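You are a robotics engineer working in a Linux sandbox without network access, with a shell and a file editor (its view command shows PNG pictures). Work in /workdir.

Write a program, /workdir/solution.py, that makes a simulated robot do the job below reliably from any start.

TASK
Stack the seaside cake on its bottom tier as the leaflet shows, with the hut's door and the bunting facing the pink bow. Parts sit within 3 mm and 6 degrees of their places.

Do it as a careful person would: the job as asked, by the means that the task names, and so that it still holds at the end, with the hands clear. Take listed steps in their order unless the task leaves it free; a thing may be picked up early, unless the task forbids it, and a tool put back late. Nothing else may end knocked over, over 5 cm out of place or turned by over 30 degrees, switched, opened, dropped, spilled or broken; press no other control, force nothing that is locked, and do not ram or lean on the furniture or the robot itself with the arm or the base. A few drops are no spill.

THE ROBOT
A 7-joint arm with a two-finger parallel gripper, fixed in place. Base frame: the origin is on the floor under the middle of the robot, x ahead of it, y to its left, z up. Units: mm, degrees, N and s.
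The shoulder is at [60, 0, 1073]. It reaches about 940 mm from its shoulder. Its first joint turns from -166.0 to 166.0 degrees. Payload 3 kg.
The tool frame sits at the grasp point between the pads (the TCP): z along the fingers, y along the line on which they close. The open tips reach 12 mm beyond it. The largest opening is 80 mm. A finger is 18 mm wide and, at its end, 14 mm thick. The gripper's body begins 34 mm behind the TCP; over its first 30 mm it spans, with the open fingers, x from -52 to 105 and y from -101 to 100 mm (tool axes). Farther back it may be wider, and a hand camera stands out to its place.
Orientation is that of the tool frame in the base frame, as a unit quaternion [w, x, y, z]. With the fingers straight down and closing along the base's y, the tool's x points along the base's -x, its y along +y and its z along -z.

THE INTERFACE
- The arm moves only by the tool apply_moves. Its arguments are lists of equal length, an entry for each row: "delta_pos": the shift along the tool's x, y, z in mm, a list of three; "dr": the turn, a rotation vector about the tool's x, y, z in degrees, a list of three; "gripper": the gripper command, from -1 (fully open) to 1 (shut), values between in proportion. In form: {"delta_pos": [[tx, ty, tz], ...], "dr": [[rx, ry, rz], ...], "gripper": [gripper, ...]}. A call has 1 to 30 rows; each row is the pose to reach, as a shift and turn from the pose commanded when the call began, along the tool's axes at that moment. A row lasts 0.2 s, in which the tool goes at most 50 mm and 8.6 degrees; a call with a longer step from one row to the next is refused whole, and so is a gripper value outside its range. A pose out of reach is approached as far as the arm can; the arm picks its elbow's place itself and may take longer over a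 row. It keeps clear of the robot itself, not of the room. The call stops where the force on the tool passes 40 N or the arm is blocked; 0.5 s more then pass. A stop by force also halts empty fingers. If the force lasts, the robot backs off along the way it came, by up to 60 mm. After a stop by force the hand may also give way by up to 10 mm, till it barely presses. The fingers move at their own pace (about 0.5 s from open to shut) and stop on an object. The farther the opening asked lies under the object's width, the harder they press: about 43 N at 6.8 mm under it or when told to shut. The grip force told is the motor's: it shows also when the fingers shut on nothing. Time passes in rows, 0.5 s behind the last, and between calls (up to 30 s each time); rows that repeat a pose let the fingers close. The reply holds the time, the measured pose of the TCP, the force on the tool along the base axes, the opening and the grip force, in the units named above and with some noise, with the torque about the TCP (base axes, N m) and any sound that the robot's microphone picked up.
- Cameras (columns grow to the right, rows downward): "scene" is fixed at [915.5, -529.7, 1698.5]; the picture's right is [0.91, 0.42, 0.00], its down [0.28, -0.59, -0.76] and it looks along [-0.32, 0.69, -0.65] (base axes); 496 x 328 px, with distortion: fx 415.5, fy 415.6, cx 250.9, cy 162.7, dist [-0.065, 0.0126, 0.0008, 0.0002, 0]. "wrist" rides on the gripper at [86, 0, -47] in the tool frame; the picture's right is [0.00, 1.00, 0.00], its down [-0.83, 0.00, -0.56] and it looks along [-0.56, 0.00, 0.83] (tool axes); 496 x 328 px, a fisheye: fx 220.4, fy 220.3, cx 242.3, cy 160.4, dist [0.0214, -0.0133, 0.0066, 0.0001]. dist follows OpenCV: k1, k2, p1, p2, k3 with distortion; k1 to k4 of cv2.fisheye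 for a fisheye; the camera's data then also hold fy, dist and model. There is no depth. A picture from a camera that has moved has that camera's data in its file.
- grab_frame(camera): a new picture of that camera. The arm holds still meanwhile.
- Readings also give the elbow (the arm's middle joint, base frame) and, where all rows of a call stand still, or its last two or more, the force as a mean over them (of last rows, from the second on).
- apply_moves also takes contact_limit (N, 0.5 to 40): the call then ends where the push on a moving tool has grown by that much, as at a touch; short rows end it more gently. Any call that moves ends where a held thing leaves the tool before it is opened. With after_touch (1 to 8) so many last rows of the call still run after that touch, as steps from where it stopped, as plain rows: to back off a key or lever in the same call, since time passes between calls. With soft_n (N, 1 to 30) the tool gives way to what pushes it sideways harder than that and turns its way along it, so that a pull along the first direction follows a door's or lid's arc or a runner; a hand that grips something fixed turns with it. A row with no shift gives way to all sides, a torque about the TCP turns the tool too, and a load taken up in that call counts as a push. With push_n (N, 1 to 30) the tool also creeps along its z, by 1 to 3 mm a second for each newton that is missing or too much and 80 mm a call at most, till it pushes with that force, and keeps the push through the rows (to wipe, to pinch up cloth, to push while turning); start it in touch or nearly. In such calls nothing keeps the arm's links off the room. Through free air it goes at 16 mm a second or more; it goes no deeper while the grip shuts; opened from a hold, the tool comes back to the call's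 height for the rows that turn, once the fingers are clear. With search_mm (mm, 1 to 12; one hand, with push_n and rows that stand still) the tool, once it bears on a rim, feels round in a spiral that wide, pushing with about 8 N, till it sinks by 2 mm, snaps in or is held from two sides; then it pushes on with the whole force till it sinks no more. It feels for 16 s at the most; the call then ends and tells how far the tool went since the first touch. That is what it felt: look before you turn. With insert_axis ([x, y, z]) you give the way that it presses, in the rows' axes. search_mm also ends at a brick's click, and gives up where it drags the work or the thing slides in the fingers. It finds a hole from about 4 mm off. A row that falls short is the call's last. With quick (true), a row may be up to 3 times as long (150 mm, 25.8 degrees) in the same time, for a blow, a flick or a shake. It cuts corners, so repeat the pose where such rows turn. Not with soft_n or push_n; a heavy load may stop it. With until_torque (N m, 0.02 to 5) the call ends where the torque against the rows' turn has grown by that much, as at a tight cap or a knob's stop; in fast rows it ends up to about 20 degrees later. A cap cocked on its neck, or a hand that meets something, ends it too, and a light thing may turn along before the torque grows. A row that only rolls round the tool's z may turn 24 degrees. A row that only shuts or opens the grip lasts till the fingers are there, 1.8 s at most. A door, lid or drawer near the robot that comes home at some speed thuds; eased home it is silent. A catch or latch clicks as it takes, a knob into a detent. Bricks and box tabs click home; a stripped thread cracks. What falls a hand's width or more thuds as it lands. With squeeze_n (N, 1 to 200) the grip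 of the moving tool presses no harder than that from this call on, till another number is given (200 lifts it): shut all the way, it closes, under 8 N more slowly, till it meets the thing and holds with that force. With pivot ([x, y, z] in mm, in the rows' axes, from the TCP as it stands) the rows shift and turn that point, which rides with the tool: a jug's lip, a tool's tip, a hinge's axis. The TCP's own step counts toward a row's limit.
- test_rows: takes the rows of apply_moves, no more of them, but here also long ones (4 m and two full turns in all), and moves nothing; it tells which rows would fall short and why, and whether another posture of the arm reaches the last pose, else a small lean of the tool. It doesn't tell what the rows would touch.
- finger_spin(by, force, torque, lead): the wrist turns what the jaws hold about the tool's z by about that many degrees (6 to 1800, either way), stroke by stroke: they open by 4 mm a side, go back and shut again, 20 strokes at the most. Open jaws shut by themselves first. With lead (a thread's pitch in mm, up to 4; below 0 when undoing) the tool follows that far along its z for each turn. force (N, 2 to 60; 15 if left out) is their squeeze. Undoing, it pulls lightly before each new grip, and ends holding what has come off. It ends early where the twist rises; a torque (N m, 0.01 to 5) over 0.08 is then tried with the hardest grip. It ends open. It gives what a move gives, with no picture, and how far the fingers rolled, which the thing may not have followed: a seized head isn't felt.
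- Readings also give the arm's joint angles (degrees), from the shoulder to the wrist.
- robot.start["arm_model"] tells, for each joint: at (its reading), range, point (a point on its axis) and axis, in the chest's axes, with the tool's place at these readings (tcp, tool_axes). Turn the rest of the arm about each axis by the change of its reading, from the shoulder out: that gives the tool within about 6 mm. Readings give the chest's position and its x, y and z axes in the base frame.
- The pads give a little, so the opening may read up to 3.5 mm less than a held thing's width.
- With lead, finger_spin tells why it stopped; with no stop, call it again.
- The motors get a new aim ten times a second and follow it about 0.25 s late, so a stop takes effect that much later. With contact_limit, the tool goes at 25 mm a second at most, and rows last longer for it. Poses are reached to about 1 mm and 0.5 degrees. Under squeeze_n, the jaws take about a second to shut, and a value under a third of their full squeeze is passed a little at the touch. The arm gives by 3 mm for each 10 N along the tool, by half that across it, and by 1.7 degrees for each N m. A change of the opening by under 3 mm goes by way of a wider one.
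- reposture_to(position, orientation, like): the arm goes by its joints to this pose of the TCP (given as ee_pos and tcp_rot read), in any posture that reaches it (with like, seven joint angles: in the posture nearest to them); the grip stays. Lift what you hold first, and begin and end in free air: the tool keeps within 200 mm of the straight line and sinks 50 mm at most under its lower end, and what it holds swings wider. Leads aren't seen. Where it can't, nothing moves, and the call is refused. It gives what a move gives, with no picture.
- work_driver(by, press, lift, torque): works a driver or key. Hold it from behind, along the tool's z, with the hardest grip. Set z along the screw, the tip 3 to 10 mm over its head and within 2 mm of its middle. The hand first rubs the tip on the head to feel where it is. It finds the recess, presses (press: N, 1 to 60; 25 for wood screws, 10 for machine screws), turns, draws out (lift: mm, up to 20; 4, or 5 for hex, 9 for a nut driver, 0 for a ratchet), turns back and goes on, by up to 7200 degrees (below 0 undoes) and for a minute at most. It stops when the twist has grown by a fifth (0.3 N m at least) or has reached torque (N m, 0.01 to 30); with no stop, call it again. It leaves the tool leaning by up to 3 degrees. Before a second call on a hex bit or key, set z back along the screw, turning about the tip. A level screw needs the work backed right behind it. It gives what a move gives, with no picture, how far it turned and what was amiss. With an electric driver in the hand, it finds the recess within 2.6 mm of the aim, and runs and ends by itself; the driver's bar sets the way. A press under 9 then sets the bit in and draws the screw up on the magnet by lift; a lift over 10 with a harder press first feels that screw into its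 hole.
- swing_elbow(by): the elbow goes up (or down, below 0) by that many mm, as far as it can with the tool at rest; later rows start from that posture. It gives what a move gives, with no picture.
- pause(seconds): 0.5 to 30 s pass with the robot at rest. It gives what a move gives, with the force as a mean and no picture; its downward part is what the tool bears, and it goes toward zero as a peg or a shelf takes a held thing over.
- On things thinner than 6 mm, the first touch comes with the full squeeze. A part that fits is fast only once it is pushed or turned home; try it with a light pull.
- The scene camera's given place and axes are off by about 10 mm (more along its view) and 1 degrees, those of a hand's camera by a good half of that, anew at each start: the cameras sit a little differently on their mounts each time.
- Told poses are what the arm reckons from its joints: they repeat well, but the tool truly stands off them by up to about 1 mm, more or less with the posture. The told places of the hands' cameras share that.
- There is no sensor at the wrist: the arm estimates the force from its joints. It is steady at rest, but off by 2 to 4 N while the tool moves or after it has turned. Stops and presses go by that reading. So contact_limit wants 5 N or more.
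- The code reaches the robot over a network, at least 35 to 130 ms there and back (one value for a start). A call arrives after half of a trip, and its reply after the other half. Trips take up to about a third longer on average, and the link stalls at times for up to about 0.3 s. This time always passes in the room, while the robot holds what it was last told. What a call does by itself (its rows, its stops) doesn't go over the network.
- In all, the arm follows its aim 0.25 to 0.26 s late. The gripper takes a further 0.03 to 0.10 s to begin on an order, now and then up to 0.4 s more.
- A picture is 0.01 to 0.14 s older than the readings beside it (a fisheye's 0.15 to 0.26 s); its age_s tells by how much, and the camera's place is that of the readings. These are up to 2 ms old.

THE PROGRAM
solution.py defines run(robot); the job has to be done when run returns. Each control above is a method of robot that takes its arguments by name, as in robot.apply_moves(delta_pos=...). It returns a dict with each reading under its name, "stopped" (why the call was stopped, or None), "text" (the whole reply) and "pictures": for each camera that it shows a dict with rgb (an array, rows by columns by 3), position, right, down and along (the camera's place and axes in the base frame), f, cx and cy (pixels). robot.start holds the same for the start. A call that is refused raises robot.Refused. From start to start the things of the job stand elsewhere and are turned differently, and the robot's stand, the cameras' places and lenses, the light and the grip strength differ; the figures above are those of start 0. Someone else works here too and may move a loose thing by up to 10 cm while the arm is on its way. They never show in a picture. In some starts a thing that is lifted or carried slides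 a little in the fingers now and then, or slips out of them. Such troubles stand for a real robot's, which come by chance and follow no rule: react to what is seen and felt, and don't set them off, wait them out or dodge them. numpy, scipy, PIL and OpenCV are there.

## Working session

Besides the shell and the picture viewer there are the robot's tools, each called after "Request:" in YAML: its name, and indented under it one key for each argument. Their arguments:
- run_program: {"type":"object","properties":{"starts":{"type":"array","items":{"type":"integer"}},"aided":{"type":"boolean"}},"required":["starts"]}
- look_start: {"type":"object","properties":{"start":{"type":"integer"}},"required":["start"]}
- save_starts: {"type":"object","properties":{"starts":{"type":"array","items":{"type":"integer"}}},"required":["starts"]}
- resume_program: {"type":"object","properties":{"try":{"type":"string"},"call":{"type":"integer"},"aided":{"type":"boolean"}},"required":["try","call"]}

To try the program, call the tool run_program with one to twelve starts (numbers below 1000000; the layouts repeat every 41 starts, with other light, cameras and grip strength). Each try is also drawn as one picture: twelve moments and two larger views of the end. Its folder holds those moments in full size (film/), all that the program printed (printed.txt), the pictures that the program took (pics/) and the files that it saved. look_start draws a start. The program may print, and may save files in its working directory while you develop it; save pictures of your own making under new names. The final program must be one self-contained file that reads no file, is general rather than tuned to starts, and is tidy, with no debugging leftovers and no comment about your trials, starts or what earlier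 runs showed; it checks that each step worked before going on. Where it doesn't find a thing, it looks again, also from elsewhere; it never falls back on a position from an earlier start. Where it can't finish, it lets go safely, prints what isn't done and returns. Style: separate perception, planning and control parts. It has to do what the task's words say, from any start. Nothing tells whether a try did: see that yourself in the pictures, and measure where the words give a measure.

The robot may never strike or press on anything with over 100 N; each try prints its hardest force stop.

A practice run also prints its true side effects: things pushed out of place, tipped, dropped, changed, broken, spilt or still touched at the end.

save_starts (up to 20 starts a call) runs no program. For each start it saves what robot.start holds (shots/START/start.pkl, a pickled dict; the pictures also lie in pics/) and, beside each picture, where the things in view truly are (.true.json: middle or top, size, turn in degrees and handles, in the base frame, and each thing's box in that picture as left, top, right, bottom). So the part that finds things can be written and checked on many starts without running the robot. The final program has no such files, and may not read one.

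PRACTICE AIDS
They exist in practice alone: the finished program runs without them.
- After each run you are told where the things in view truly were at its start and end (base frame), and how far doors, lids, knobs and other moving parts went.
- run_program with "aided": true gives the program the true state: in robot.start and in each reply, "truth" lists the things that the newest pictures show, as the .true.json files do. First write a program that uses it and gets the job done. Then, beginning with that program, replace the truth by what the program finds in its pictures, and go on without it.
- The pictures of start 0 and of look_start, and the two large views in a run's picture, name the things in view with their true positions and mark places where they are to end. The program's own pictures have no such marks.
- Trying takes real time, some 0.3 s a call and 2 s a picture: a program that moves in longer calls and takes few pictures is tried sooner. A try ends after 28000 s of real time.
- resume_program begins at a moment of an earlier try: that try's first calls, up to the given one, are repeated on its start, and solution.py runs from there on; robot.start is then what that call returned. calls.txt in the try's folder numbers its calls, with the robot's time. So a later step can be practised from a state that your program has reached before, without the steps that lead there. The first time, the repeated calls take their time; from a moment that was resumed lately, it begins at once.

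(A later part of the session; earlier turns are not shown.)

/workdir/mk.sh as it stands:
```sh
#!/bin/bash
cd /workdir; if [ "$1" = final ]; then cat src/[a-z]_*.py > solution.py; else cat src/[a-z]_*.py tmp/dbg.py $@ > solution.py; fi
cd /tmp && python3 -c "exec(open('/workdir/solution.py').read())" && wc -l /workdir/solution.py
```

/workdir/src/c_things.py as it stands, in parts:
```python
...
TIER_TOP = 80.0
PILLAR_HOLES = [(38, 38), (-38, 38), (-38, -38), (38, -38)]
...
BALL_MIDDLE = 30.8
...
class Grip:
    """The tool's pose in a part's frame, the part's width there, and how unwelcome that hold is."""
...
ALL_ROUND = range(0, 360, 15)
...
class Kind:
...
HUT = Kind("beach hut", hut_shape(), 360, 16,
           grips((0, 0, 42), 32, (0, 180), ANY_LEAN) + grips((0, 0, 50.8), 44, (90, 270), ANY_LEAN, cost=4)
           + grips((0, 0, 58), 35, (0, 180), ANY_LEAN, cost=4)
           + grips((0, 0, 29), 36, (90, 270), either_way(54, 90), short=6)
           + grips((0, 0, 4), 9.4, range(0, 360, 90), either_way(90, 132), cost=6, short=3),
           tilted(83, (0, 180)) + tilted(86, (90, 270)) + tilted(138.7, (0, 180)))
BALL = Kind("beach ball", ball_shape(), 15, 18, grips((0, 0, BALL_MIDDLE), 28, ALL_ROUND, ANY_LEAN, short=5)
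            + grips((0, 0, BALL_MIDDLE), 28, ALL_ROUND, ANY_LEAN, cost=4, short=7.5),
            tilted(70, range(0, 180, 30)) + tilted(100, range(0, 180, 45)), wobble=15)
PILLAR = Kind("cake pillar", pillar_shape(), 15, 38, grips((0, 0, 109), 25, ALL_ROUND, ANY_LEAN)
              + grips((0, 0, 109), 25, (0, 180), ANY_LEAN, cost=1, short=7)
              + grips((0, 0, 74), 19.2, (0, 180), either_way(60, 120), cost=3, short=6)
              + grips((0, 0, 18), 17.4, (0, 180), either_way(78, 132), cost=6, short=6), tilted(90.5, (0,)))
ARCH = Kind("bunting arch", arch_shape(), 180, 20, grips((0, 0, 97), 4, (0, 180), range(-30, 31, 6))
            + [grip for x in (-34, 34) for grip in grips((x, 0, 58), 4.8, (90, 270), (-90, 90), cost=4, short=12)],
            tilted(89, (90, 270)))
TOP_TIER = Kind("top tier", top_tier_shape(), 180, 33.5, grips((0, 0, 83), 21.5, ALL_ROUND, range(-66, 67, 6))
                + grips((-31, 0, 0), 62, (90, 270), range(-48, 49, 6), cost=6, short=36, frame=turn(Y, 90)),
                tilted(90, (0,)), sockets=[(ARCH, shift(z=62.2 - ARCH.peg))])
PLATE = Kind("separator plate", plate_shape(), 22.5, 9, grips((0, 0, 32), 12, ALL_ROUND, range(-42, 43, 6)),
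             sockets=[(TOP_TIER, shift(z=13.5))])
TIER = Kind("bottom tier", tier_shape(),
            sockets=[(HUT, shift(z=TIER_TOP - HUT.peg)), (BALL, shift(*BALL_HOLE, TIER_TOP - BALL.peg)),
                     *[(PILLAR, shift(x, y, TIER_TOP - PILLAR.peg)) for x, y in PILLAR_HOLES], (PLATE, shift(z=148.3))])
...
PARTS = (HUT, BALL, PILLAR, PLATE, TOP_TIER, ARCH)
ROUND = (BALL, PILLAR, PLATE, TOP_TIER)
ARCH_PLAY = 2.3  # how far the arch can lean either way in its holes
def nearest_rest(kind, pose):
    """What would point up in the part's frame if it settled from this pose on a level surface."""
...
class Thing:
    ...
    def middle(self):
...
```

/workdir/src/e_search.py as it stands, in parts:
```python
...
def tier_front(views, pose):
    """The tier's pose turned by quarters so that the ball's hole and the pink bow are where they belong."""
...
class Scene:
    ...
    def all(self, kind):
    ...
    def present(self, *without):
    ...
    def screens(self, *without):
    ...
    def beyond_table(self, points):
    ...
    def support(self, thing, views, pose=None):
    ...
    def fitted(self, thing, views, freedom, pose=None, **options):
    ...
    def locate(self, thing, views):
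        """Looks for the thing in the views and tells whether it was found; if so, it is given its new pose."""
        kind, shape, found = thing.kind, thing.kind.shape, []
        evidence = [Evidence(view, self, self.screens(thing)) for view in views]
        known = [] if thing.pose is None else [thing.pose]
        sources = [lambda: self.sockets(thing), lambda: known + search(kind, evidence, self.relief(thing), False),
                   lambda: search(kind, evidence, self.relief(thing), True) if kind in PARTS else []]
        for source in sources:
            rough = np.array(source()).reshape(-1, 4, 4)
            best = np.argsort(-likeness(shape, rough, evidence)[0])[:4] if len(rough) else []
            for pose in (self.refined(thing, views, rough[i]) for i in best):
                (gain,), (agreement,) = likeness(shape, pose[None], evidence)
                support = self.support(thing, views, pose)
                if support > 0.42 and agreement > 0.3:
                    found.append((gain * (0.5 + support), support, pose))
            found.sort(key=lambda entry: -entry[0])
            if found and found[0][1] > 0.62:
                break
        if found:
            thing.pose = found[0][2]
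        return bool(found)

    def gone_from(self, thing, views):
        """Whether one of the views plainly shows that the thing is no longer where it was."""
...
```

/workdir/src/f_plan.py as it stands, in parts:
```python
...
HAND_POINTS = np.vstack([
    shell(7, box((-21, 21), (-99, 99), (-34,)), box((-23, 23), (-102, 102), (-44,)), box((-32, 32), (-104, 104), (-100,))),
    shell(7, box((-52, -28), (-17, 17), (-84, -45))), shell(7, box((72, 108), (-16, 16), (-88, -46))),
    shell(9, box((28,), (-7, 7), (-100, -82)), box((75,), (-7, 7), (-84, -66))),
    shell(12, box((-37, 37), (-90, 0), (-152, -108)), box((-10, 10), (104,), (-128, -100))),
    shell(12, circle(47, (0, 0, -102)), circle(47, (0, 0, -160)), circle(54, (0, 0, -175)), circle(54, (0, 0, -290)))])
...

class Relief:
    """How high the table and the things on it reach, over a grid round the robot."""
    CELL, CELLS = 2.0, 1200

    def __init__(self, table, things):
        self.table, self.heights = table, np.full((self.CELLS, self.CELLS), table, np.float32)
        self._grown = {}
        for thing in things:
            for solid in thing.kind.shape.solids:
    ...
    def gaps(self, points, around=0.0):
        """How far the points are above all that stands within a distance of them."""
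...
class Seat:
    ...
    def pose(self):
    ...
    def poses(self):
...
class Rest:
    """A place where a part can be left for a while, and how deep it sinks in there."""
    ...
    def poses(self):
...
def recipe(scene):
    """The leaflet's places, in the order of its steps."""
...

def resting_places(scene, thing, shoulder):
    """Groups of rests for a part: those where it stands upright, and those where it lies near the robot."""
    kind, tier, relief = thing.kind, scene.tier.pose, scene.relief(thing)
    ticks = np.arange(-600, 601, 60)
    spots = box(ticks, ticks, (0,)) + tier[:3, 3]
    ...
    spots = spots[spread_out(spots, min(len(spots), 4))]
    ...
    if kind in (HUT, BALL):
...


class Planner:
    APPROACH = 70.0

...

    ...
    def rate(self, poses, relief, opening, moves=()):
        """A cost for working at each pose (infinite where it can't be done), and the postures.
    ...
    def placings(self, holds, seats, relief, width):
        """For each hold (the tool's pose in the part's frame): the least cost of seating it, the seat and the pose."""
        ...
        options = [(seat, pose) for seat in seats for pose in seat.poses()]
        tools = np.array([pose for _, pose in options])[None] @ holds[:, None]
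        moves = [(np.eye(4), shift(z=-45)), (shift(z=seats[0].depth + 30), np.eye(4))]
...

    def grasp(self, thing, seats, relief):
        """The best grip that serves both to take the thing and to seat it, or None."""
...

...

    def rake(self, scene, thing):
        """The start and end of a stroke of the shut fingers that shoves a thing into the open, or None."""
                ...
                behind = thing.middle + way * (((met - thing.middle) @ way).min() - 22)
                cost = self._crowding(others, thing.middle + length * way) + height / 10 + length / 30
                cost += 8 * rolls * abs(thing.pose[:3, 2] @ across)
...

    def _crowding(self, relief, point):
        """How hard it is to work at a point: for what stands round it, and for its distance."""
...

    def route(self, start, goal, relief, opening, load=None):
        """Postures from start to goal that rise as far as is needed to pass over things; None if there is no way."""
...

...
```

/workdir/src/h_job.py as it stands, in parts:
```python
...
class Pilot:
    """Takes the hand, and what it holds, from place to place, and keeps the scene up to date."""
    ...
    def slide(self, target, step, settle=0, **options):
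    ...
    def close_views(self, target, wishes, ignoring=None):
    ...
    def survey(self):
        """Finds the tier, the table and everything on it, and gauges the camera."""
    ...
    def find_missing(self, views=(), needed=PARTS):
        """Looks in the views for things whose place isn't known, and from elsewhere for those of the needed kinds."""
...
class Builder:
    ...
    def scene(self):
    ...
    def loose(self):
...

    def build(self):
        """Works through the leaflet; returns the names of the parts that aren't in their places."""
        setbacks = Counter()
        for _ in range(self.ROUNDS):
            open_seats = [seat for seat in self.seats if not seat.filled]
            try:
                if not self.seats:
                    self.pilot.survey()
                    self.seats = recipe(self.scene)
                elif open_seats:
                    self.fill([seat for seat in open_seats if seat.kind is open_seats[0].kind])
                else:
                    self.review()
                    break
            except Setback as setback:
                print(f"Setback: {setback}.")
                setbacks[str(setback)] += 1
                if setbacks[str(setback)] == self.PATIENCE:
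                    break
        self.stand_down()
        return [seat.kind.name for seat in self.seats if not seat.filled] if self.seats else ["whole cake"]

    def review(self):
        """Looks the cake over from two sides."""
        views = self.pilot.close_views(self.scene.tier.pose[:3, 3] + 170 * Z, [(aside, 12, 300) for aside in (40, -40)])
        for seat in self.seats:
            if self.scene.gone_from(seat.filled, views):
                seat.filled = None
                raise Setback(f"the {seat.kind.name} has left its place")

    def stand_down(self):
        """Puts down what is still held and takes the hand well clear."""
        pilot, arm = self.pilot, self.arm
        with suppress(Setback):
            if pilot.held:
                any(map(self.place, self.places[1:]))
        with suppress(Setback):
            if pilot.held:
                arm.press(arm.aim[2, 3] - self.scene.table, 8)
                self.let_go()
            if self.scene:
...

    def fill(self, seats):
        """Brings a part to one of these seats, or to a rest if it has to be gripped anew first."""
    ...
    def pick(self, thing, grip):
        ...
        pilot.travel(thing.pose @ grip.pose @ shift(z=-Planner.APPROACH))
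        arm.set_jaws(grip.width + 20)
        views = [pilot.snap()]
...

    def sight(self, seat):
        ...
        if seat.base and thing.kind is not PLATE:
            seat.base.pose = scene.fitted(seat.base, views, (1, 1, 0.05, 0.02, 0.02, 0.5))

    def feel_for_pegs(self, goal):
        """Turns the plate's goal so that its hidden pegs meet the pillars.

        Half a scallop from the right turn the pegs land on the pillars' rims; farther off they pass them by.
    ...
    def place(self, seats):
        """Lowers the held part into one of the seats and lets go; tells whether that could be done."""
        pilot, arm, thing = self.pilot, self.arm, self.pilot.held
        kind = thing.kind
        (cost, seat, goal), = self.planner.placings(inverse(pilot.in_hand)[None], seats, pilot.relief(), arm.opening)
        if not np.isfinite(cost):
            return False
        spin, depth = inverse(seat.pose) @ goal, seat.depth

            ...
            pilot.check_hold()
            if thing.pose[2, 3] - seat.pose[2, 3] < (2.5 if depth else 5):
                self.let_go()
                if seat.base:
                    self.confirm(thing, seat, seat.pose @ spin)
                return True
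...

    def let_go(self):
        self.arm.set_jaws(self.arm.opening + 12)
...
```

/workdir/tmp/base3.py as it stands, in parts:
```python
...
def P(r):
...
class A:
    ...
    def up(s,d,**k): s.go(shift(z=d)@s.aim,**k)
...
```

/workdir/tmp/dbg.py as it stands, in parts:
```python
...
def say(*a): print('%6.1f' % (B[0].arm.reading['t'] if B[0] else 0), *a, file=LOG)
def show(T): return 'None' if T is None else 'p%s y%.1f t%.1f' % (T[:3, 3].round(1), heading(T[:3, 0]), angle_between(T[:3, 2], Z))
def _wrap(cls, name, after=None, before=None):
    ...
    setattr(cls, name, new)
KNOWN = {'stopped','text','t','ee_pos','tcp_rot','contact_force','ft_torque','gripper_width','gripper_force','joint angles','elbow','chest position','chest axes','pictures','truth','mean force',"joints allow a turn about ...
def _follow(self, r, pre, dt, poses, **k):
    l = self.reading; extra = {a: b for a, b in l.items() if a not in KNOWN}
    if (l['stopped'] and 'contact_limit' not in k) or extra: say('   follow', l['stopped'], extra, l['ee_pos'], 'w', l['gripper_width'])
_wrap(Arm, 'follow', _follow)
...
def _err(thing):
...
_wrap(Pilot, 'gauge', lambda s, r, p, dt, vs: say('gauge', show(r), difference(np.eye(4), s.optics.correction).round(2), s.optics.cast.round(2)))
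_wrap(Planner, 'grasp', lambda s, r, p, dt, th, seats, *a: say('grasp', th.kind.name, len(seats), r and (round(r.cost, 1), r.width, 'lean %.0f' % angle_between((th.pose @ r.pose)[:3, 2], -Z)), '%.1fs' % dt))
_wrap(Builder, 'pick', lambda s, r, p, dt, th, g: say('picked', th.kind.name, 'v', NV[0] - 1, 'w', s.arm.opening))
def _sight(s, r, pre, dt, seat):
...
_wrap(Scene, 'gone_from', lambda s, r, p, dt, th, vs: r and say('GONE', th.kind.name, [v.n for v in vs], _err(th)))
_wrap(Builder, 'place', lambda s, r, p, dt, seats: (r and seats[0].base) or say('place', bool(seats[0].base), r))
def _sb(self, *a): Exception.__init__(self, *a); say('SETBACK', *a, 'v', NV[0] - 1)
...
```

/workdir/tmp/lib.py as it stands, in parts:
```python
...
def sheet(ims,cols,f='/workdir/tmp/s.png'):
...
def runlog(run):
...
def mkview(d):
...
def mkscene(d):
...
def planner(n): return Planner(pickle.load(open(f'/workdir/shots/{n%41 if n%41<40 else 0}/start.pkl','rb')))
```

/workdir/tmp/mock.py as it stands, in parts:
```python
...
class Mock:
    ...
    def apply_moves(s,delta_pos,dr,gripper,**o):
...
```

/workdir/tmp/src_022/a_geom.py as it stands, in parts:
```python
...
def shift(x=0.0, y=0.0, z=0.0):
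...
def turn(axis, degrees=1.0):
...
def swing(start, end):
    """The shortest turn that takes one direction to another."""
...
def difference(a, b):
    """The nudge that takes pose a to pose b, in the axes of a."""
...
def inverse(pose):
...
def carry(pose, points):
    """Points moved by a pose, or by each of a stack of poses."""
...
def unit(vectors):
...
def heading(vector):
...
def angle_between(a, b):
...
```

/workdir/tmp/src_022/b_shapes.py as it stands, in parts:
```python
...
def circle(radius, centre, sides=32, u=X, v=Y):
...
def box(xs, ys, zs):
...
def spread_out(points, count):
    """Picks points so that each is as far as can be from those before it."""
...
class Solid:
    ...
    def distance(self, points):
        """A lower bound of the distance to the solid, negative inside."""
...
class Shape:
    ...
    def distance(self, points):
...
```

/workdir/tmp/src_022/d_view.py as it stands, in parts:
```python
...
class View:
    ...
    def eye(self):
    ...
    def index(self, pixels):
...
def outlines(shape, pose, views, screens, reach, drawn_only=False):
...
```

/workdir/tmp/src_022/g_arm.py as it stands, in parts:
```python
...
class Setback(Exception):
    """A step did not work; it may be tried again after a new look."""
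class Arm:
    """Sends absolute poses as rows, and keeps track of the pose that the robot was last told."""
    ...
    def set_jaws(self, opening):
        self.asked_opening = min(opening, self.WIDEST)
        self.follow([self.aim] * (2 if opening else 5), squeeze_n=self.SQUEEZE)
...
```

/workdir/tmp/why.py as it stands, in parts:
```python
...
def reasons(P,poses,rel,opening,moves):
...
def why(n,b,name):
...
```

```bash
cd /workdir; cat > tmp/ed.py <<'E'
def sub(p,a,b,n=1):
    s=open(p).read(); assert s.count(a)>=1,(p,a); open(p,'w').write(s.replace(a,b,n))
def between(p,a,b,new):
    s=open(p).read(); i=s.index(a); j=s.index(b,i) if b else len(s); open(p,'w').write(s[:i]+new+s[j:])
E
python3 - <<'E'
exec(open('tmp/ed.py').read())
p='src/f_plan.py'
between(p,'def resting_places(','class Planner','''def crowding(relief, shoulder, point):
    """How hard it is to work at a point: for what stands round it, and for its distance."""
    around = np.vstack([circle(radius, point) for radius in (30, 60, 90, 120)])
    heights = np.minimum(point[2] - relief.gaps(around) - relief.table, 100)
    return heights.mean() + max(0, np.linalg.norm((point - shoulder)[:2]) - 680) / 5


def free_spots(scene, thing, shoulder):
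    """Places on the table with room for the thing, the easiest first."""
    relief, ticks = scene.relief(thing), np.arange(-600, 601, 40)
    spots = box(ticks, ticks, (0,)) + scene.tier.pose[:3, 3]
    edge = 100 if thing.kind in (PILLAR, TOP_TIER, PLATE) else 70
    spots = spots[(scene.beyond_table(spots) < -edge) & (relief.gaps(spots, thing.kind.shape.radius + 15) > -3)]
    return np.array(sorted(spots, key=lambda spot: crowding(relief, shoulder, spot))[:60])


def upright_rests(scene, thing, spots):
    """Groups of rests, a group for each place, where the part can stand: on the table or in a pillar's hole."""
    kind, places = thing.kind, []
    if kind in (PLATE, TOP_TIER):
        places = [(shift(*spot), 0) for spot in spots[spread_out(spots[:30], 6)]]
    elif kind in (HUT, BALL):
        relief, holes = scene.relief(thing), [scene.tier.pose @ shift(x, y, TIER_TOP - kind.peg) for x, y in PILLAR_HOLES]
        places = [(hole, kind.peg) for hole in holes if relief.gaps(hole[:3, 3], 20) > -kind.peg - 3]
    return [[Rest(kind, pose @ turn(Z, angle), depth) for angle in ALL_ROUND] for pose, depth in places]


def lying_rests(thing, spots):
    """Rests at which the part lies on the table, on the side that is lowest now."""
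    flat = swing(thing.pose[:3, :3] @ nearest_rest(thing.kind, thing.pose), Z) @ shift(*-thing.middle) @ thing.pose
    flat = shift(z=-carry(flat, thing.kind.shape.corners)[:, 2].min()) @ flat
    return [Rest(thing.kind, shift(*spot) @ turn(Z, angle) @ flat, 0) for spot in spots for angle in range(0, 360, 30)]


def holds_from_above(thing, table):
    """The thing's grips that keep the hand above it and off the table, each with its whole cost; cheapest first."""
    kind, spin = thing.kind, np.eye(4)
    if kind is BALL:
        spin = shift(z=BALL_MIDDLE) @ swing(Z, thing.pose[2, :3]) @ shift(z=-BALL_MIDDLE)
    elif kind in (PILLAR, TOP_TIER) and thing.tilt > 3:
        spin = turn(Z, heading(thing.pose[2, :2]))
    holds = spin @ np.array([grip.pose for grip in kind.grips])
    tools, leans = thing.pose @ holds, angle_between(holds[:, :3, 2], -Z)
    askew = np.abs(holds[:, 2, 1]) * (kind is BALL)  # a finger would near the ball's stick
    costs = [grip.cost for grip in kind.grips] + leans / 10 + 20 * np.abs(tools[:, 2, 1]) + 10 * askew
    usable = (tools[:, 2, 2] < -0.3) & (askew < 0.6) & (carry(tools, HAND_POINTS[::9])[..., 2].min(1) > table + 5)
    return [Grip(holds[i], kind.grips[i].width, costs[i]) for i in np.argsort(costs) if usable[i]]


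''')
between(p,'    def grasp(','    def rake(','''    def takings(self, grips, poses, relief):
        """The cost of taking a part with each grip (columns) from each of the poses (rows)."""
        costs, widths = np.zeros((len(poses), len(grips))), np.array([grip.width for grip in grips])
        moves = [(np.eye(4), shift(z=-self.APPROACH)), (shift(z=45), np.eye(4))]
        for width in set(widths):
            tools = np.array(poses)[:, None] @ np.array([grip.pose for grip in grips if grip.width == width])
            rated = self.rate(tools.reshape(-1, 4, 4), relief, jaw_room(width), moves)[0]
            costs[:, widths == width] = rated.reshape(len(poses), -1)
        return costs + [grip.cost for grip in grips]

    def grasps(self, thing, relief):
        """The grips with which the thing can be taken, cheapest first."""
        grips = holds_from_above(thing, relief.table)
        costs = self.takings(grips, [thing.pose], relief)[0]
        return [Grip(grips[i].pose, grips[i].width, costs[i]) for i in np.argsort(costs) if np.isfinite(costs[i])]

    def grasp_for(self, grips, seats, relief):
        """The best of the grips that also serves to seat the part, or None."""
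        size = max(2, 600 // sum(len(seat.poses()) for seat in seats))
        for batch in (grips[first:first + size] for first in range(0, len(grips), size)):
            rated = self.placings(np.array([grip.pose for grip in batch]), seats, relief, max(grip.width for grip in batch))
            totals = [grip.cost + cost for grip, (cost, _, _) in zip(batch, rated)]
            if np.isfinite(min(totals)):
                return batch[np.argmin(totals)]
        return None

    def transfer(self, scene, thing, seats):
        """A grip for the thing (or None), and the groups of places to try with it, one after another.

        Where no grip serves for the seats, it serves for a rest from which they are one or two more grips away.
        """
        kind, relief = thing.kind, scene.relief(thing)
        grips, spots = self.grasps(thing, relief), free_spots(scene, thing, self.kinematics.shoulder)
        back = [Rest(kind, thing.pose, max(0, -relief.gaps(carry(thing.pose, kind.shape.corners)).min()))]
        stands = upright_rests(scene, thing, spots)
        lying = self._handiest(lying_rests(thing, spots), relief) if grips and thing.tilt > 45 else []
        goals = []
        for group in [seats, *stands, *lying] if grips else []:
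            grip = self.grasp_for(grips, group, relief)
            if grip or group in stands:
                onward = group is seats or self._leads_to(goals, group[0], relief)
                if grip and onward:
                    return grip, [group, back, *stands, *lying]
                goals += [group] * onward
            goals = goals or [seats]
        return None, []

    def _handiest(self, rests, relief):
        """Those lying rests, each as a group, from which the part can best be taken so as to stand it up."""
        probes = holds_from_above(Thing(rests[0].kind, rests[0].pose), relief.table)[:32:4]
        costs = self.takings(probes, [rest.pose for rest in rests], relief).min(1)
        return [[rests[i]] for i in np.argsort(costs, kind="stable")[:60] if np.isfinite(costs[i])]

    def _leads_to(self, goals, rest, relief):
        grips = self.grasps(Thing(rest.kind, rest.pose), relief)
        return any(self.grasp_for(grips, goal, relief) for goal in goals)

''')
between(p,'    def _crowding(','    def route(','')
sub(p,"cost = self._crowding(others, thing.middle + length * way) + height / 10 + length / 30","cost = crowding(others, self.kinematics.shoulder, thing.middle + length * way) + height / 10 + length / 30")
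sub(p,'''class Relief:''','''def jaw_room(width):
    """How far the jaws open to come round a part of this width."""
    return min(width + 20, 80)


class Relief:''')
sub('src/h_job.py','arm.set_jaws(grip.width + 20)','arm.set_jaws(jaw_room(grip.width))',2)
sub('src/g_arm.py','self.asked_opening = min(opening, self.WIDEST)','self.asked_opening = min(opening, self.WIDEST)')
between('tmp/dbg.py',"_wrap(Planner, 'grasp'","_wrap(Builder, 'pick'","""_wrap(Planner, 'transfer', lambda s, r, p, dt, sc, th, seats: say('transfer', th.kind.name, r[0] and (round(r[0].cost, 1), r[0].width, 'lean %.0f/%.0f' % (angle_between((th.pose @ r[0].pose)[:3, 2], -Z), angle_between(r[0].pose[:3, 2], -Z)), 'seat' if r[1][0][0].base else show(r[1][0][0].pose)), '%.1fs' % dt))
_wrap(Planner, 'rake', lambda s, r, p, dt, sc, th: say('rake', th.kind.name, r and [show(x) for x in r], '%.1fs' % dt))
""")
sub('tmp/dbg.py',"KNOWN = {","KNOWN = {'stops so far',")
sub('tmp/dbg.py',"extra = {a: b for a, b in l.items() if a not in KNOWN}","extra = {a: b for a, b in l.items() if a not in KNOWN and not a.startswith('stopped in')}")
sub('tmp/dbg.py',"if (l['stopped'] and 'contact_limit' not in k) or extra: say('   follow', l['stopped'],","if (l['stopped'] and 'as much as was asked' not in l['stopped']) or extra: say('   follow', l['stopped'] and l['stopped'][:70],")
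E
cat > tmp/t1.py <<'E'
exec(open('/workdir/tmp/lib.py').read())
for run,n,kind,si in (('022_start96',96,BALL,1),('021_start80',80,HUT,0),('022_start44',44,TOP_TIER,7)):
    L=runlog(run); sc=mkscene(L[-1]); P=planner(n); th=sc.all(kind)[0]; rel=sc.relief(th); seats=recipe(sc)[si:si+1]
    for k in range(4):
        t0=time.time(); g,pl=P.transfer(sc,th,seats); print(run,g and (g.width,round(g.cost),show(th.pose@g.pose)),pl and (len(pl),show(pl[0][0].pose)),round(time.time()-t0))
        if g:
            if pl[0] is seats: break
            th.pose=P.placings(g.pose[None],pl[0],sc.relief(th),g.width)[0][2]
        else:
            r=P.rake(sc,th); print('  rake',show(th.pose),r and [show(x) for x in r])
            d=(r[1]-r[0])[:3,3]; th.pose=shift(*(d-8*unit(d)))@th.pose
E
OMP_NUM_THREADS=1 python3 tmp/t1.py
```

```text
022_start96 None [] 162
  rake p [657.07 560.72 755.55] yaw -85.03 tilt 94.42 ['p [653.7  588.68 757.  ] yaw -105.00 tilt 160.00', 'p [597.2  490.82 757.  ] yaw -105.00 tilt 160.00']
022_start96 None [] 167
  rake p [604.57 469.79 755.55] yaw -85.03 tilt 94.42 ['p [625.47 477.01 755.34] yaw 180.00 tilt 180.00', 'p [574.28 463.29 755.34] yaw 180.00 tilt 180.00']
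022_start96 None [] 156
  rake p [561.1  458.14 755.55] yaw -85.03 tilt 94.42 ['p [557.74 486.1  755.34] yaw 180.00 tilt 180.00', 'p [531.24 440.2  755.34] yaw 180.00 tilt 180.00']
022_start96 None [] 0
  rake p [538.6  419.17 755.55] yaw -85.03 tilt 94.42 ['p [473.88 403.45 755.34] yaw -30.00 tilt 180.00', 'p [525.08 417.16 755.34] yaw -30.00 tilt 180.00']
021_start80 None [] 1
  rake p [597.6  258.94 754.17] yaw 14.22 tilt 86.18 ['p [550.24 282.66 782.95] yaw 120.00 tilt 160.00', 'p [630.41 304.14 782.95] yaw 120.00 tilt 160.00']
021_start80 (44, 17, 'p [657.59 327.48 757.56] yaw 104.22 tilt 176.18') (66, 'p [493.63 338.15 803.73] yaw -35.57 tilt 0.00') 8
021_start80 (32, 0, 'p [493.63 338.15 845.73] yaw 9.43 tilt 180.00') (6, 'p [484.83 391.17 803.73] yaw -35.57 tilt 0.00') 1
022_start44 (62, 19, 'p [273.05 744.85 824.79] yaw 178.39 tilt 162.00') (68, 'p [-280.8   550.79  790.54] yaw -61.69 tilt 90.00') 9
022_start44 (21.5, 2, 'p [-207.72  590.16  790.54] yaw -151.69 tilt 108.00') (68, 'p [208.42 577.62 902.3 ] yaw -10.57 tilt 0.05') 4
```

```bash
cd /workdir; cat > tmp/t1.py <<'E'
exec(open('/workdir/tmp/why.py').read().split('if A:')[0])
V=True
L=runlog('022_start96'); sc=mkscene(L[-1]); P=planner(96); th=sc.all(BALL)[0]; rel=sc.relief(th); seats=recipe(sc)[1:2]
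K=P.kinematics; spots=free_spots(sc,th,K.shoulder); st=upright_rests(sc,th,spots); ly=P._handiest(lying_rests(th,spots),rel)
grips=P.grasps(th,rel); d=lambda g:(int(angle_between(g.pose[:3,2],-Z)),round(g.pose[2,0],1),round(g.pose[2,1],1))
print(len(grips),[d(g) for g in grips[:8]],len(ly))
for g in ly[:6]:
    gs=P.grasps(Thing(BALL,g[0].pose),rel)
    print(show(g[0].pose),P.grasp_for(grips,g,rel) is not None,[d(x) for x in gs[:4]],[P.grasp_for(gs[:25],s,rel) is not None for s in [seats]+st])
g=gs[0]
print(Counter(reasons(P,np.array([r.pose@g.pose for r in st[0]]),rel,38,[(np.eye(4),shift(z=-45)),(shift(z=48),np.eye(4))])))
E
OMP_NUM_THREADS=1 python3 tmp/t1.py
```

```text
90 [(82, np.float64(-1.0), np.float64(0.1)), (82, np.float64(1.0), np.float64(-0.1)), (64, np.float64(-0.9), np.float64(0.1)), (82, np.float64(-1.0), np.float64(-0.2)), (82, np.float64(1.0), np.float64(0.2)), (70, np.float64(-0.9), np.float64(0.1)), (76, np.float64(-1.0), np.float64(0.1)), (88, np.float64(1.0), np.float64(-0.1))] 60
p [-383.15  474.78  759.67] yaw 117.57 tilt 100.00 True [(52, np.float64(-0.8), np.float64(0.1)), (52, np.float64(-0.8), np.float64(-0.2)), (52, np.float64(-0.8), np.float64(0.1)), (52, np.float64(-0.8), np.float64(-0.2))] [False, False, False, False, False]
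p [-383.15  514.78  759.67] yaw 117.57 tilt 100.00 True [(52, np.float64(-0.8), np.float64(0.1)), (52, np.float64(-0.8), np.float64(-0.2)), (58, np.float64(-0.8), np.float64(0.1)), (58, np.float64(-0.8), np.float64(-0.2))] [False, False, False, False, False]
p [-333.66  428.38  759.67] yaw 147.57 tilt 100.00 True [(52, np.float64(-0.8), np.float64(0.1)), (52, np.float64(-0.8), np.float64(-0.2)), (52, np.float64(-0.8), np.float64(0.1)), (55, np.float64(-0.7), np.float64(0.4))] [False, False, False, False, False]
p [-343.15  474.78  759.67] yaw 117.57 tilt 100.00 True [(52, np.float64(-0.8), np.float64(0.1)), (52, np.float64(-0.8), np.float64(-0.2)), (58, np.float64(-0.8), np.float64(0.1)), (58, np.float64(-0.8), np.float64(-0.2))] [False, False, False, False, False]
p [-333.66  468.38  759.67] yaw 147.57 tilt 100.00 True [(52, np.float64(-0.8), np.float64(0.1)), (58, np.float64(-0.8), np.float64(0.1)), (64, np.float64(-0.9), np.float64(0.1)), (64, np.float64(-0.9), np.float64(-0.2))] [False, False, False, False, False]
p [-348.17  525.06  759.67] yaw 87.57 tilt 100.00 True [(52, np.float64(-0.8), np.float64(0.1)), (52, np.float64(-0.8), np.float64(-0.2)), (58, np.float64(-0.8), np.float64(-0.2)), (52, np.float64(-0.8), np.float64(0.1))] [False, False, False, False, False]
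Counter({'reach0': 12, 'finger@0': 7, 'finger+hand[108, -16, -46]-42@0': 3, 'finger+hand[84, -16, -46]-21@0': 1, 'finger+hand[102, -16, -46]-37@0': 1})
```

```bash
cd /workdir; python3 - <<'E'
exec(open('tmp/ed.py').read())
p='src/f_plan.py'
between(p,'    kind, spin = thing.kind, np.eye(4)\n    if kind is BALL','    holds = spin @','''    kind = thing.kind
    spin = turn(Z, heading(thing.pose[2, :2]) if kind in ROUND and thing.tilt > 3 else 0)
    if kind is BALL:
        spin = spin @ shift(z=BALL_MIDDLE) @ turn(Y, thing.tilt) @ shift(z=-BALL_MIDDLE)
''')
sub(p,"tools = np.array([pose for _, pose in options])[None] @ holds[:, None]","tools = shift(z=min(seats[0].depth, 1)) @ np.array([pose for _, pose in options])[None] @ holds[:, None]")
E
cat > tmp/t1.py <<'E'
exec(open('/workdir/tmp/lib.py').read())
for run,n,kind,si in (('022_start96',96,BALL,1),):
    L=runlog(run); sc=mkscene(L[-1]); P=planner(n); th=sc.all(kind)[0]; rel=sc.relief(th); seats=recipe(sc)[si:si+1]
    for k in range(3):
        t0=time.time(); g,pl=P.transfer(sc,th,seats); print(run,g and (g.width,round(g.cost),show(th.pose@g.pose),angle_between(g.pose[:3,2],-Z).round()),pl and (len(pl),show(pl[0][0].pose)),round(time.time()-t0))
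        if not g or pl[0] is seats: break
        th.pose=P.placings(g.pose[None],pl[0],sc.relief(th),g.width)[0][2]
E
OMP_NUM_THREADS=1 timeout 500 python3 tmp/t1.py
```

```text
022_start96 (28, 11, 'p [624.47 554.39 757.5 ] yaw 10.99 tilt 150.00', np.float64(64.0)) (66, 'p [180.68 541.5  802.36] yaw -100.73 tilt 0.01') 5
```

```bash
cd /workdir; cat > tmp/t1.py <<'E'
exec(open('/workdir/tmp/lib.py').read())
ims=[]
for run in ('021_start52','022_start110','022_start113','022_start102','022_start124','022_start135'):
    L=runlog(run); vs=[mkview(d) for d in L[-3:-1]]; sc=mkscene(L[-2]); out=[]
    for th in sc.present():
        if th.kind in PARTS or th.kind is TIER:
            w=sum(l.weights.sum() for l in outlines(th.kind.shape,th.pose,vs,sc.screens(th),2))
            p=sc.fitted(th,vs,(1,1,1,0.5,0.5,1),blurs=(2.5,1.5,1,0.7))
            bad=shift(12,9,0)@th.pose; pb=sc.fitted(th,vs,(1,1,1,0.5,0.5,1),bad,blurs=(2.5,1.5,1,0.7))
            out.append('%s %d %.2f %.2f/%.2f'%(th.kind.name.split()[-1][:4],w,sc.support(th,vs),sc.support(th,vs,p),sc.support(th,vs,pb)))
    print(run[4:],' | '.join(out))
    if len(ims)<3: ims+=[vs[0].rgb[::-1,::-1,::-1].copy(),vs[1].rgb[::-1,::-1,::-1].copy()]
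sheet(ims,2)
E
OMP_NUM_THREADS=1 timeout 500 python3 tmp/t1.py
```

```text
start52 tier 122 0.81 0.81/0.25 | tier 419 0.71 0.84/0.34 | pill 0 0.00 0.00/0.13 | pill 30 0.48 0.55/0.17 | pill 11 0.42 0.45/0.26 | pill 43 0.47 0.49/0.23 | plat 167 0.55 0.61/0.14 | arch 248 0.68 0.83/0.20 | hut 5 0.23 0.18/0.00 | ball 80 0.74 0.74/0.36
start110 tier 120 0.76 0.77/0.23 | tier 421 0.77 0.82/0.27 | pill 0 0.00 0.00/0.17 | pill 8 0.28 0.31/0.19 | pill 41 0.35 0.43/0.30 | pill 34 0.37 0.39/0.20 | plat 168 0.57 0.63/0.16 | arch 322 0.81 0.82/0.60 | hut 0 0.00 0.00/0.00 | ball 80 0.61 0.67/0.27
start113 tier 121 0.78 0.79/0.32 | tier 420 0.74 0.83/0.26 | pill 1 0.16 0.20/0.28 | pill 7 0.39 0.41/0.31 | pill 35 0.56 0.58/0.25 | pill 42 0.48 0.54/0.28 | plat 167 0.58 0.66/0.10 | arch 275 0.76 0.83/0.32 | hut 1 0.11 0.14/0.00 | ball 81 0.70 0.73/0.34
start102 tier 121 0.83 0.84/0.31 | tier 401 0.73 0.84/0.33 | pill 25 0.62 0.65/0.29 | pill 0 0.00 0.00/0.00 | pill 16 0.56 0.60/0.32 | pill 46 0.49 0.50/0.23 | plat 168 0.58 0.64/0.24 | arch 264 0.77 0.83/0.37 | hut 5 0.21 0.43/0.03 | ball 106 0.73 0.75/0.31
start124 tier 122 0.82 0.82/0.26 | tier 420 0.69 0.83/0.28 | pill 37 0.56 0.58/0.20 | pill 2 0.32 0.32/0.27 | pill 41 0.53 0.53/0.27 | pill 6 0.38 0.39/0.25 | plat 166 0.52 0.61/0.15 | arch 256 0.70 0.85/0.26 | hut 0 0.12 0.12/0.00 | ball 81 0.74 0.75/0.29
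start135 tier 122 0.71 0.72/0.24 | tier 411 0.64 0.75/0.34 | pill 0 0.00 0.00/0.32 | pill 10 0.10 0.12/0.19 | pill 30 0.42 0.44/0.23 | pill 44 0.33 0.38/0.19 | plat 167 0.49 0.53/0.15 | arch 237 0.69 0.78/0.28 | hut 4 0.23 0.24/0.00 | ball 84 0.65 0.72/0.36
```

View /workdir/tmp/s.png

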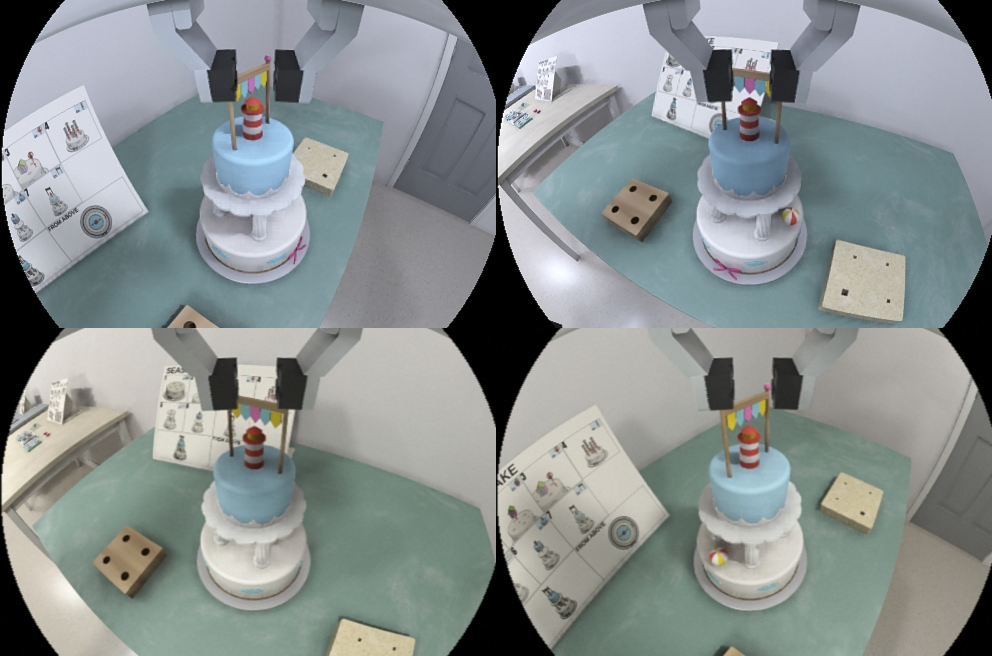

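```bash
cd /workdir; python3 - <<'E'
exec(open('tmp/ed.py').read())
p='src/e_search.py'
sub(p,"if support > 0.42 and agreement > 0.3:","if (support > 0.42 and agreement > 0.3) or (support > 0.6 and agreement > -0.1):")
s=open(p).read()
s=s.rstrip('\n')+'''

    def in_doubt(self, thing, views):
        """Whether the views speak against the thing's being within a few millimetres of its pose."""
        shown = sum(line.weights.sum() for line in outlines(thing.kind.shape, thing.pose, views, self.screens(thing), 2))
        pose = self.fitted(thing, views, (1, 1, 1, 0.5, 0.5, 1), blurs=(2.5, 1.5, 1, 0.7))
        return self.gone_from(thing, views) or (shown > 70 and self.support(thing, views, pose) < 0.42)

    def follow_tier(self, riders, views):
        """Finds the bottom tier anew, with the things that ride on it; tells whether it was found."""
        offsets = [inverse(self.tier.pose) @ thing.pose for thing in riders]
        for thing in riders:
            thing.pose = None
        found = self.locate(self.tier, views)
        self.tier.pose = tier_front(views, self.tier.pose) if found else self.tier.pose
        for thing, offset in zip(riders, offsets):
            thing.pose = self.tier.pose @ offset
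        return found
'''
open(p,'w').write(s)
p='src/h_job.py'
between(p,'    def build(self):','    def stand_down','''    def build(self):
        """Works through the leaflet; returns the names of the parts that aren't in their places."""
        setbacks, unsure = Counter(), False
        for _ in range(self.ROUNDS):
            try:
                if not self.seats:
                    self.pilot.survey()
                    self.seats = recipe(self.scene)
                elif unsure or not self.open_seats():
                    self.review()
                    if not self.open_seats():
                        break
                else:
                    self.fill(self.open_seats())
                unsure = False
            except Setback as setback:
                print(f"Setback: {setback}.")
                setbacks[str(setback)] += 1
                unsure = not unsure
                if setbacks[str(setback)] == self.PATIENCE:
                    break
        self.stand_down()
        return [seat.kind.name for seat in self.seats if not seat.filled] if self.seats else ["whole cake"]

    def open_seats(self):
        """The seats of the leaflet's first step that isn't done."""
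        seats = [seat for seat in self.seats if not seat.filled]
        return [seat for seat in seats if seat.kind is seats[0].kind]

    def review(self):
        """Looks the cake over from two sides; what no longer seems to sit in its place counts as loose again."""
        pilot, scene = self.pilot, self.scene
        filled = [seat for seat in self.seats if seat.filled]
        if not pilot.held:
            self.arm.set_jaws(self.arm.WIDEST)
        height = max([TIER_TOP] + [seat.pose[2, 3] - scene.table for seat in filled])
        views = pilot.close_views(scene.tier.pose[:3, 3] + height * Z, [(aside, 6, 300) for aside in (40, -40)])
        if scene.in_doubt(scene.tier, views) and not scene.follow_tier([seat.filled for seat in filled], views):
            raise Setback("the bottom tier isn't where it was")
        for seat in filled:
            if scene.in_doubt(seat.filled, views):
                print(f"The {seat.kind.name} seems to have left its place.")
                seat.filled = None
        pilot.find_missing(views, needed=())

''')
sub(p,'''            seat.base.pose = scene.fitted(seat.base, views, (1, 1, 0.05, 0.02, 0.02, 0.5))
''','''            pose = scene.fitted(seat.base, views, (1, 1, 0.05, 0.02, 0.02, 0.5))
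            if scene.support(seat.base, views, pose) < 0.35:
                raise Setback(f"the {seat.base.kind.name} isn't where it was")
            seat.base.pose = pose
''')
sub(p,'''(2.5 if depth else 5):
                self.let_go()''','''(2.5 if depth else 5):
                if kind is ARCH and seat.base:
                    self.lean_inwards(seat)
                self.let_go()''')
sub(p,'''    def let_go(self):''','''    def lean_inwards(self, seat):
        """The arch tips to one side in its holes; this picks the side that is towards the cake's middle."""
        aside = (inverse(seat.pose) @ seat.tier.pose)[1, 3]
        lean = turn(X, np.clip(-2 * aside, -ARCH_PLAY / 2, ARCH_PLAY / 2))
        self.pilot.slide(seat.pose @ lean @ inverse(seat.pose) @ self.arm.aim, 2)

    def let_go(self):''')
sub('tmp/dbg.py',"_wrap(Builder, 'place'","_wrap(Scene, 'in_doubt', lambda s, r, p, dt, th, vs: r and say('DOUBT', th.kind.name, [v.n for v in vs], _err(th)))\n_wrap(Builder, 'place'")
E
cat > tmp/drop.py <<'E'
# ---- practice only: lets parts fall in mid-carry
RNG = np.random.default_rng(int(time.time())); DROPPED = set(); DROP = [False]
KINDS_TO_DROP = PARTS
_travel = Pilot.travel
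def _tr(self, target):
    DROP[0] = bool(self.held and self.held.kind in KINDS_TO_DROP and self.held not in DROPPED)
    if DROP[0]: DROPPED.add(self.held)
    return _travel(self, target)
Pilot.travel = _tr
_fol = Arm.follow
def _fo(self, poses, **k):
    if not DROP[0]: return _fol(self, poses, **k)
    DROP[0] = False; n = int(RNG.integers(1, len(poses) + 1))
    if n > 6: _fol(self, poses[:n - 4]); poses = poses[n - 4:]; n = 4
    chunk = (list(poses) + [poses[-1]] * 3)[:n + 2]
    rows = np.array([difference(self.aim, p) for p in chunk]); g = 1 - 2 * min(80, self.opening + 14) / 80
    self.reading = self.robot.apply_moves(delta_pos=rows[:, :3].tolist(), dr=rows[:, 3:].tolist(), gripper=[1.0] * (n - 1) + [g] * 3)
    self.aim = self.pose; say('DROP', B[0].pilot.held.kind.name, self.pose[:3, 3].round(), self.reading.get('heard')); self.set_jaws(0)
    return False
Arm.follow = _fo
_fm = Pilot.find_missing
def _fm2(self, views=(), needed=PARTS):
    try: return _fm(self, views, needed)
    except Setback:
        say('TRUTH', [(t['name'], t['centre'], t['yaw'], t['tilt']) for t in self.arm.truth if t['name'] in [x.kind.name for x in self.scene.things if x.pose is None]]); raise
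Pilot.find_missing = _fm2
def run(robot):
    b = Builder(robot); b.PATIENCE = 2; b.ROUNDS = 70
    while True:
        un = b.build(); say('UNDONE', un); seats = b.open_seats()
        if not seats or un == ['whole cake']: break
        k = seats[0].kind; cands = [t for t in b.loose() if t.kind is k and t in DROPPED] or [t for t in b.loose() if t.kind is k]
        if k in (PLATE, TOP_TIER, ARCH): break
        lost = [t for t in cands if t.pose is None] or cands
        b.seats.remove(seats[0]); t = lost[0]
        if t.pose is None: b.scene.things.remove(t)
        else: t.kind = Kind('junk ' + k.name, k.shape)
E
./mk.sh tmp/drop.py
```

```text
1899 /workdir/solution.py
```

Request:
run_program:
  starts: [41,135]
  aided: true

```text
start 41: the program ran to its end; ended at 1324 s after 767 calls; force stops 1, the hardest at 40 N; side effects: sc hut on the floor; picture: runs/023_start41/film.png
truly, at the start (base frame, mm): bottom tier middle [463.0, 381.0, 780.0], turned -54.0 degrees; cake pillar middle [238.0, 488.0, 801.0], turned -45.0 degrees; cake pillar middle [283.0, 443.0, 801.0], turned -45.0 degrees; cake pillar middle [283.0, 533.0, 801.0], turned -45.0 degrees; cake pillar middle [328.0, 488.0, 801.0], turned -45.0 degrees; separator plate middle [376.0, 640.0, 763.0], turned -116.0 degrees; top tier middle [795.0, 255.0, 796.0], turned 84.0 degrees; beach hut middle [583.0, 85.0, 775.0], turned 121.0 degrees; beach ball middle [680.0, 351.0, 762.0], turned -107.0 degrees; bunting arch middle [658.0, 185.0, 799.0], turned -45.0 degrees
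truly, at the end (base frame, mm): bottom tier middle [463.0, 381.0, 780.0], turned -54.0 degrees; cake pillar middle [329.0, 431.0, 775.0], turned -121.0 degrees; cake pillar middle [429.0, 384.0, 832.0], turned 172.0 degrees; cake pillar middle [346.0, 349.0, 765.0], turned -41.0 degrees; cake pillar middle [409.0, 389.0, 840.0], turned 105.0 degrees; separator plate middle [462.0, 384.0, 878.0], turned -133.0 degrees; top tier middle [795.0, 255.0, 796.0], turned 84.0 degrees; beach hut middle [289.0, 95.0, 20.0], turned -120.0 degrees; beach ball middle [504.0, 325.0, 824.0], turned 81.0 degrees; bunting arch middle [658.0, 185.0, 799.0], turned -45.0 degrees
Setback: the beach hut slipped out of the fingers.
Setback: the beach hut is nowhere to be seen.
Setback: the beach hut is nowhere to be seen.
Setback: the beach ball slipped out of the fingers.
Setback: the cake pillar slipped out of the fingers.
Setback: the cake pillar slipped out of the fingers.
Setback: the arm didn't arrive: stopped in row 18: the force on the tool passed its limit at 40 N (the readings are from after the stop); the commanded pose is now the measured one.
Setback: there is no way to take hold of the cake pillar.
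Setback: there is no way to take hold of the cake pillar.
Setback: the cake pillar slipped out of the fingers.
Setback: the cake pillar slipped out of the fingers.
Setback: the separator plate slipped out of the fingers.
Setback: the bottom tier isn't where it was.
Setback: the separator plate doesn't sit in its place.
Setback: the separator plate isn't where it was.
The cake pillar seems to have left its place.
Setback: the separator plate is nowhere to be seen.
Setback: the separator plate is nowhere to be seen.
Setback: the separator plate is nowhere to be seen.
Setback: the separator plate is nowhere to be seen.

start 135: the program ran to its end; ended at 1200 s after 761 calls; force stops 0; side effects: none; picture: runs/023_start135/film.png
truly, at the start (base frame, mm): bottom tier middle [374.0, 551.0, 780.0], turned -45.0 degrees; cake pillar middle [96.0, 629.0, 801.0], turned -45.0 degrees; cake pillar middle [141.0, 584.0, 801.0], turned -45.0 degrees; cake pillar middle [141.0, 675.0, 801.0], turned -45.0 degrees; cake pillar middle [187.0, 629.0, 801.0], turned -45.0 degrees; separator plate middle [208.0, 815.0, 763.0], turned -145.0 degrees; top tier middle [604.0, 490.0, 796.0], turned -14.0 degrees; beach hut middle [336.0, 377.0, 775.0], turned 160.0 degrees; beach ball middle [628.0, 272.0, 762.0], turned 147.0 degrees; bunting arch middle [517.0, 326.0, 799.0], turned -45.0 degrees
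truly, at the end (base frame, mm): bottom tier middle [379.0, 553.0, 780.0], turned -45.0 degrees; cake pillar middle [371.0, 523.0, 833.0], turned 54.0 degrees; cake pillar middle [379.0, 606.0, 840.0], turned -47.0 degrees; cake pillar middle [473.0, 433.0, 753.0], turned -87.0 degrees; cake pillar middle [320.0, 509.0, 833.0], turned 44.0 degrees; separator plate middle [388.0, 550.0, 889.0], turned 49.0 degrees; top tier middle [604.0, 490.0, 796.0], turned -14.0 degrees; beach hut middle [379.0, 553.0, 839.0], turned -46.0 degrees; beach ball middle [553.0, 380.0, 753.0], turned -133.0 degrees; bunting arch middle [517.0, 326.0, 799.0], turned -45.0 degrees
Setback: the beach hut slipped out of the fingers.
Setback: the beach ball slipped out of the fingers.
Setback: there is no way to take hold of the beach ball.
Setback: there is no way to take hold of the beach ball.
Setback: the cake pillar slipped out of the fingers.
Setback: the cake pillar slipped out of the fingers.
Setback: the cake pillar slipped out of the fingers.
Setback: the cake pillar doesn't sit in its place.
Setback: the cake pillar isn't where it was.
Setback: the cake pillar is nowhere to be seen.
Setback: the cake pillar is nowhere to be seen.
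Setback: the cake pillar slipped out of the fingers.
Setback: there is no way to take hold of the cake pillar.
Setback: there is no way to take hold of the cake pillar.
Setback: the separator plate slipped out of the fingers.
Setback: the separator plate doesn't sit in its place.
Setback: the separator plate doesn't sit in its place.
```

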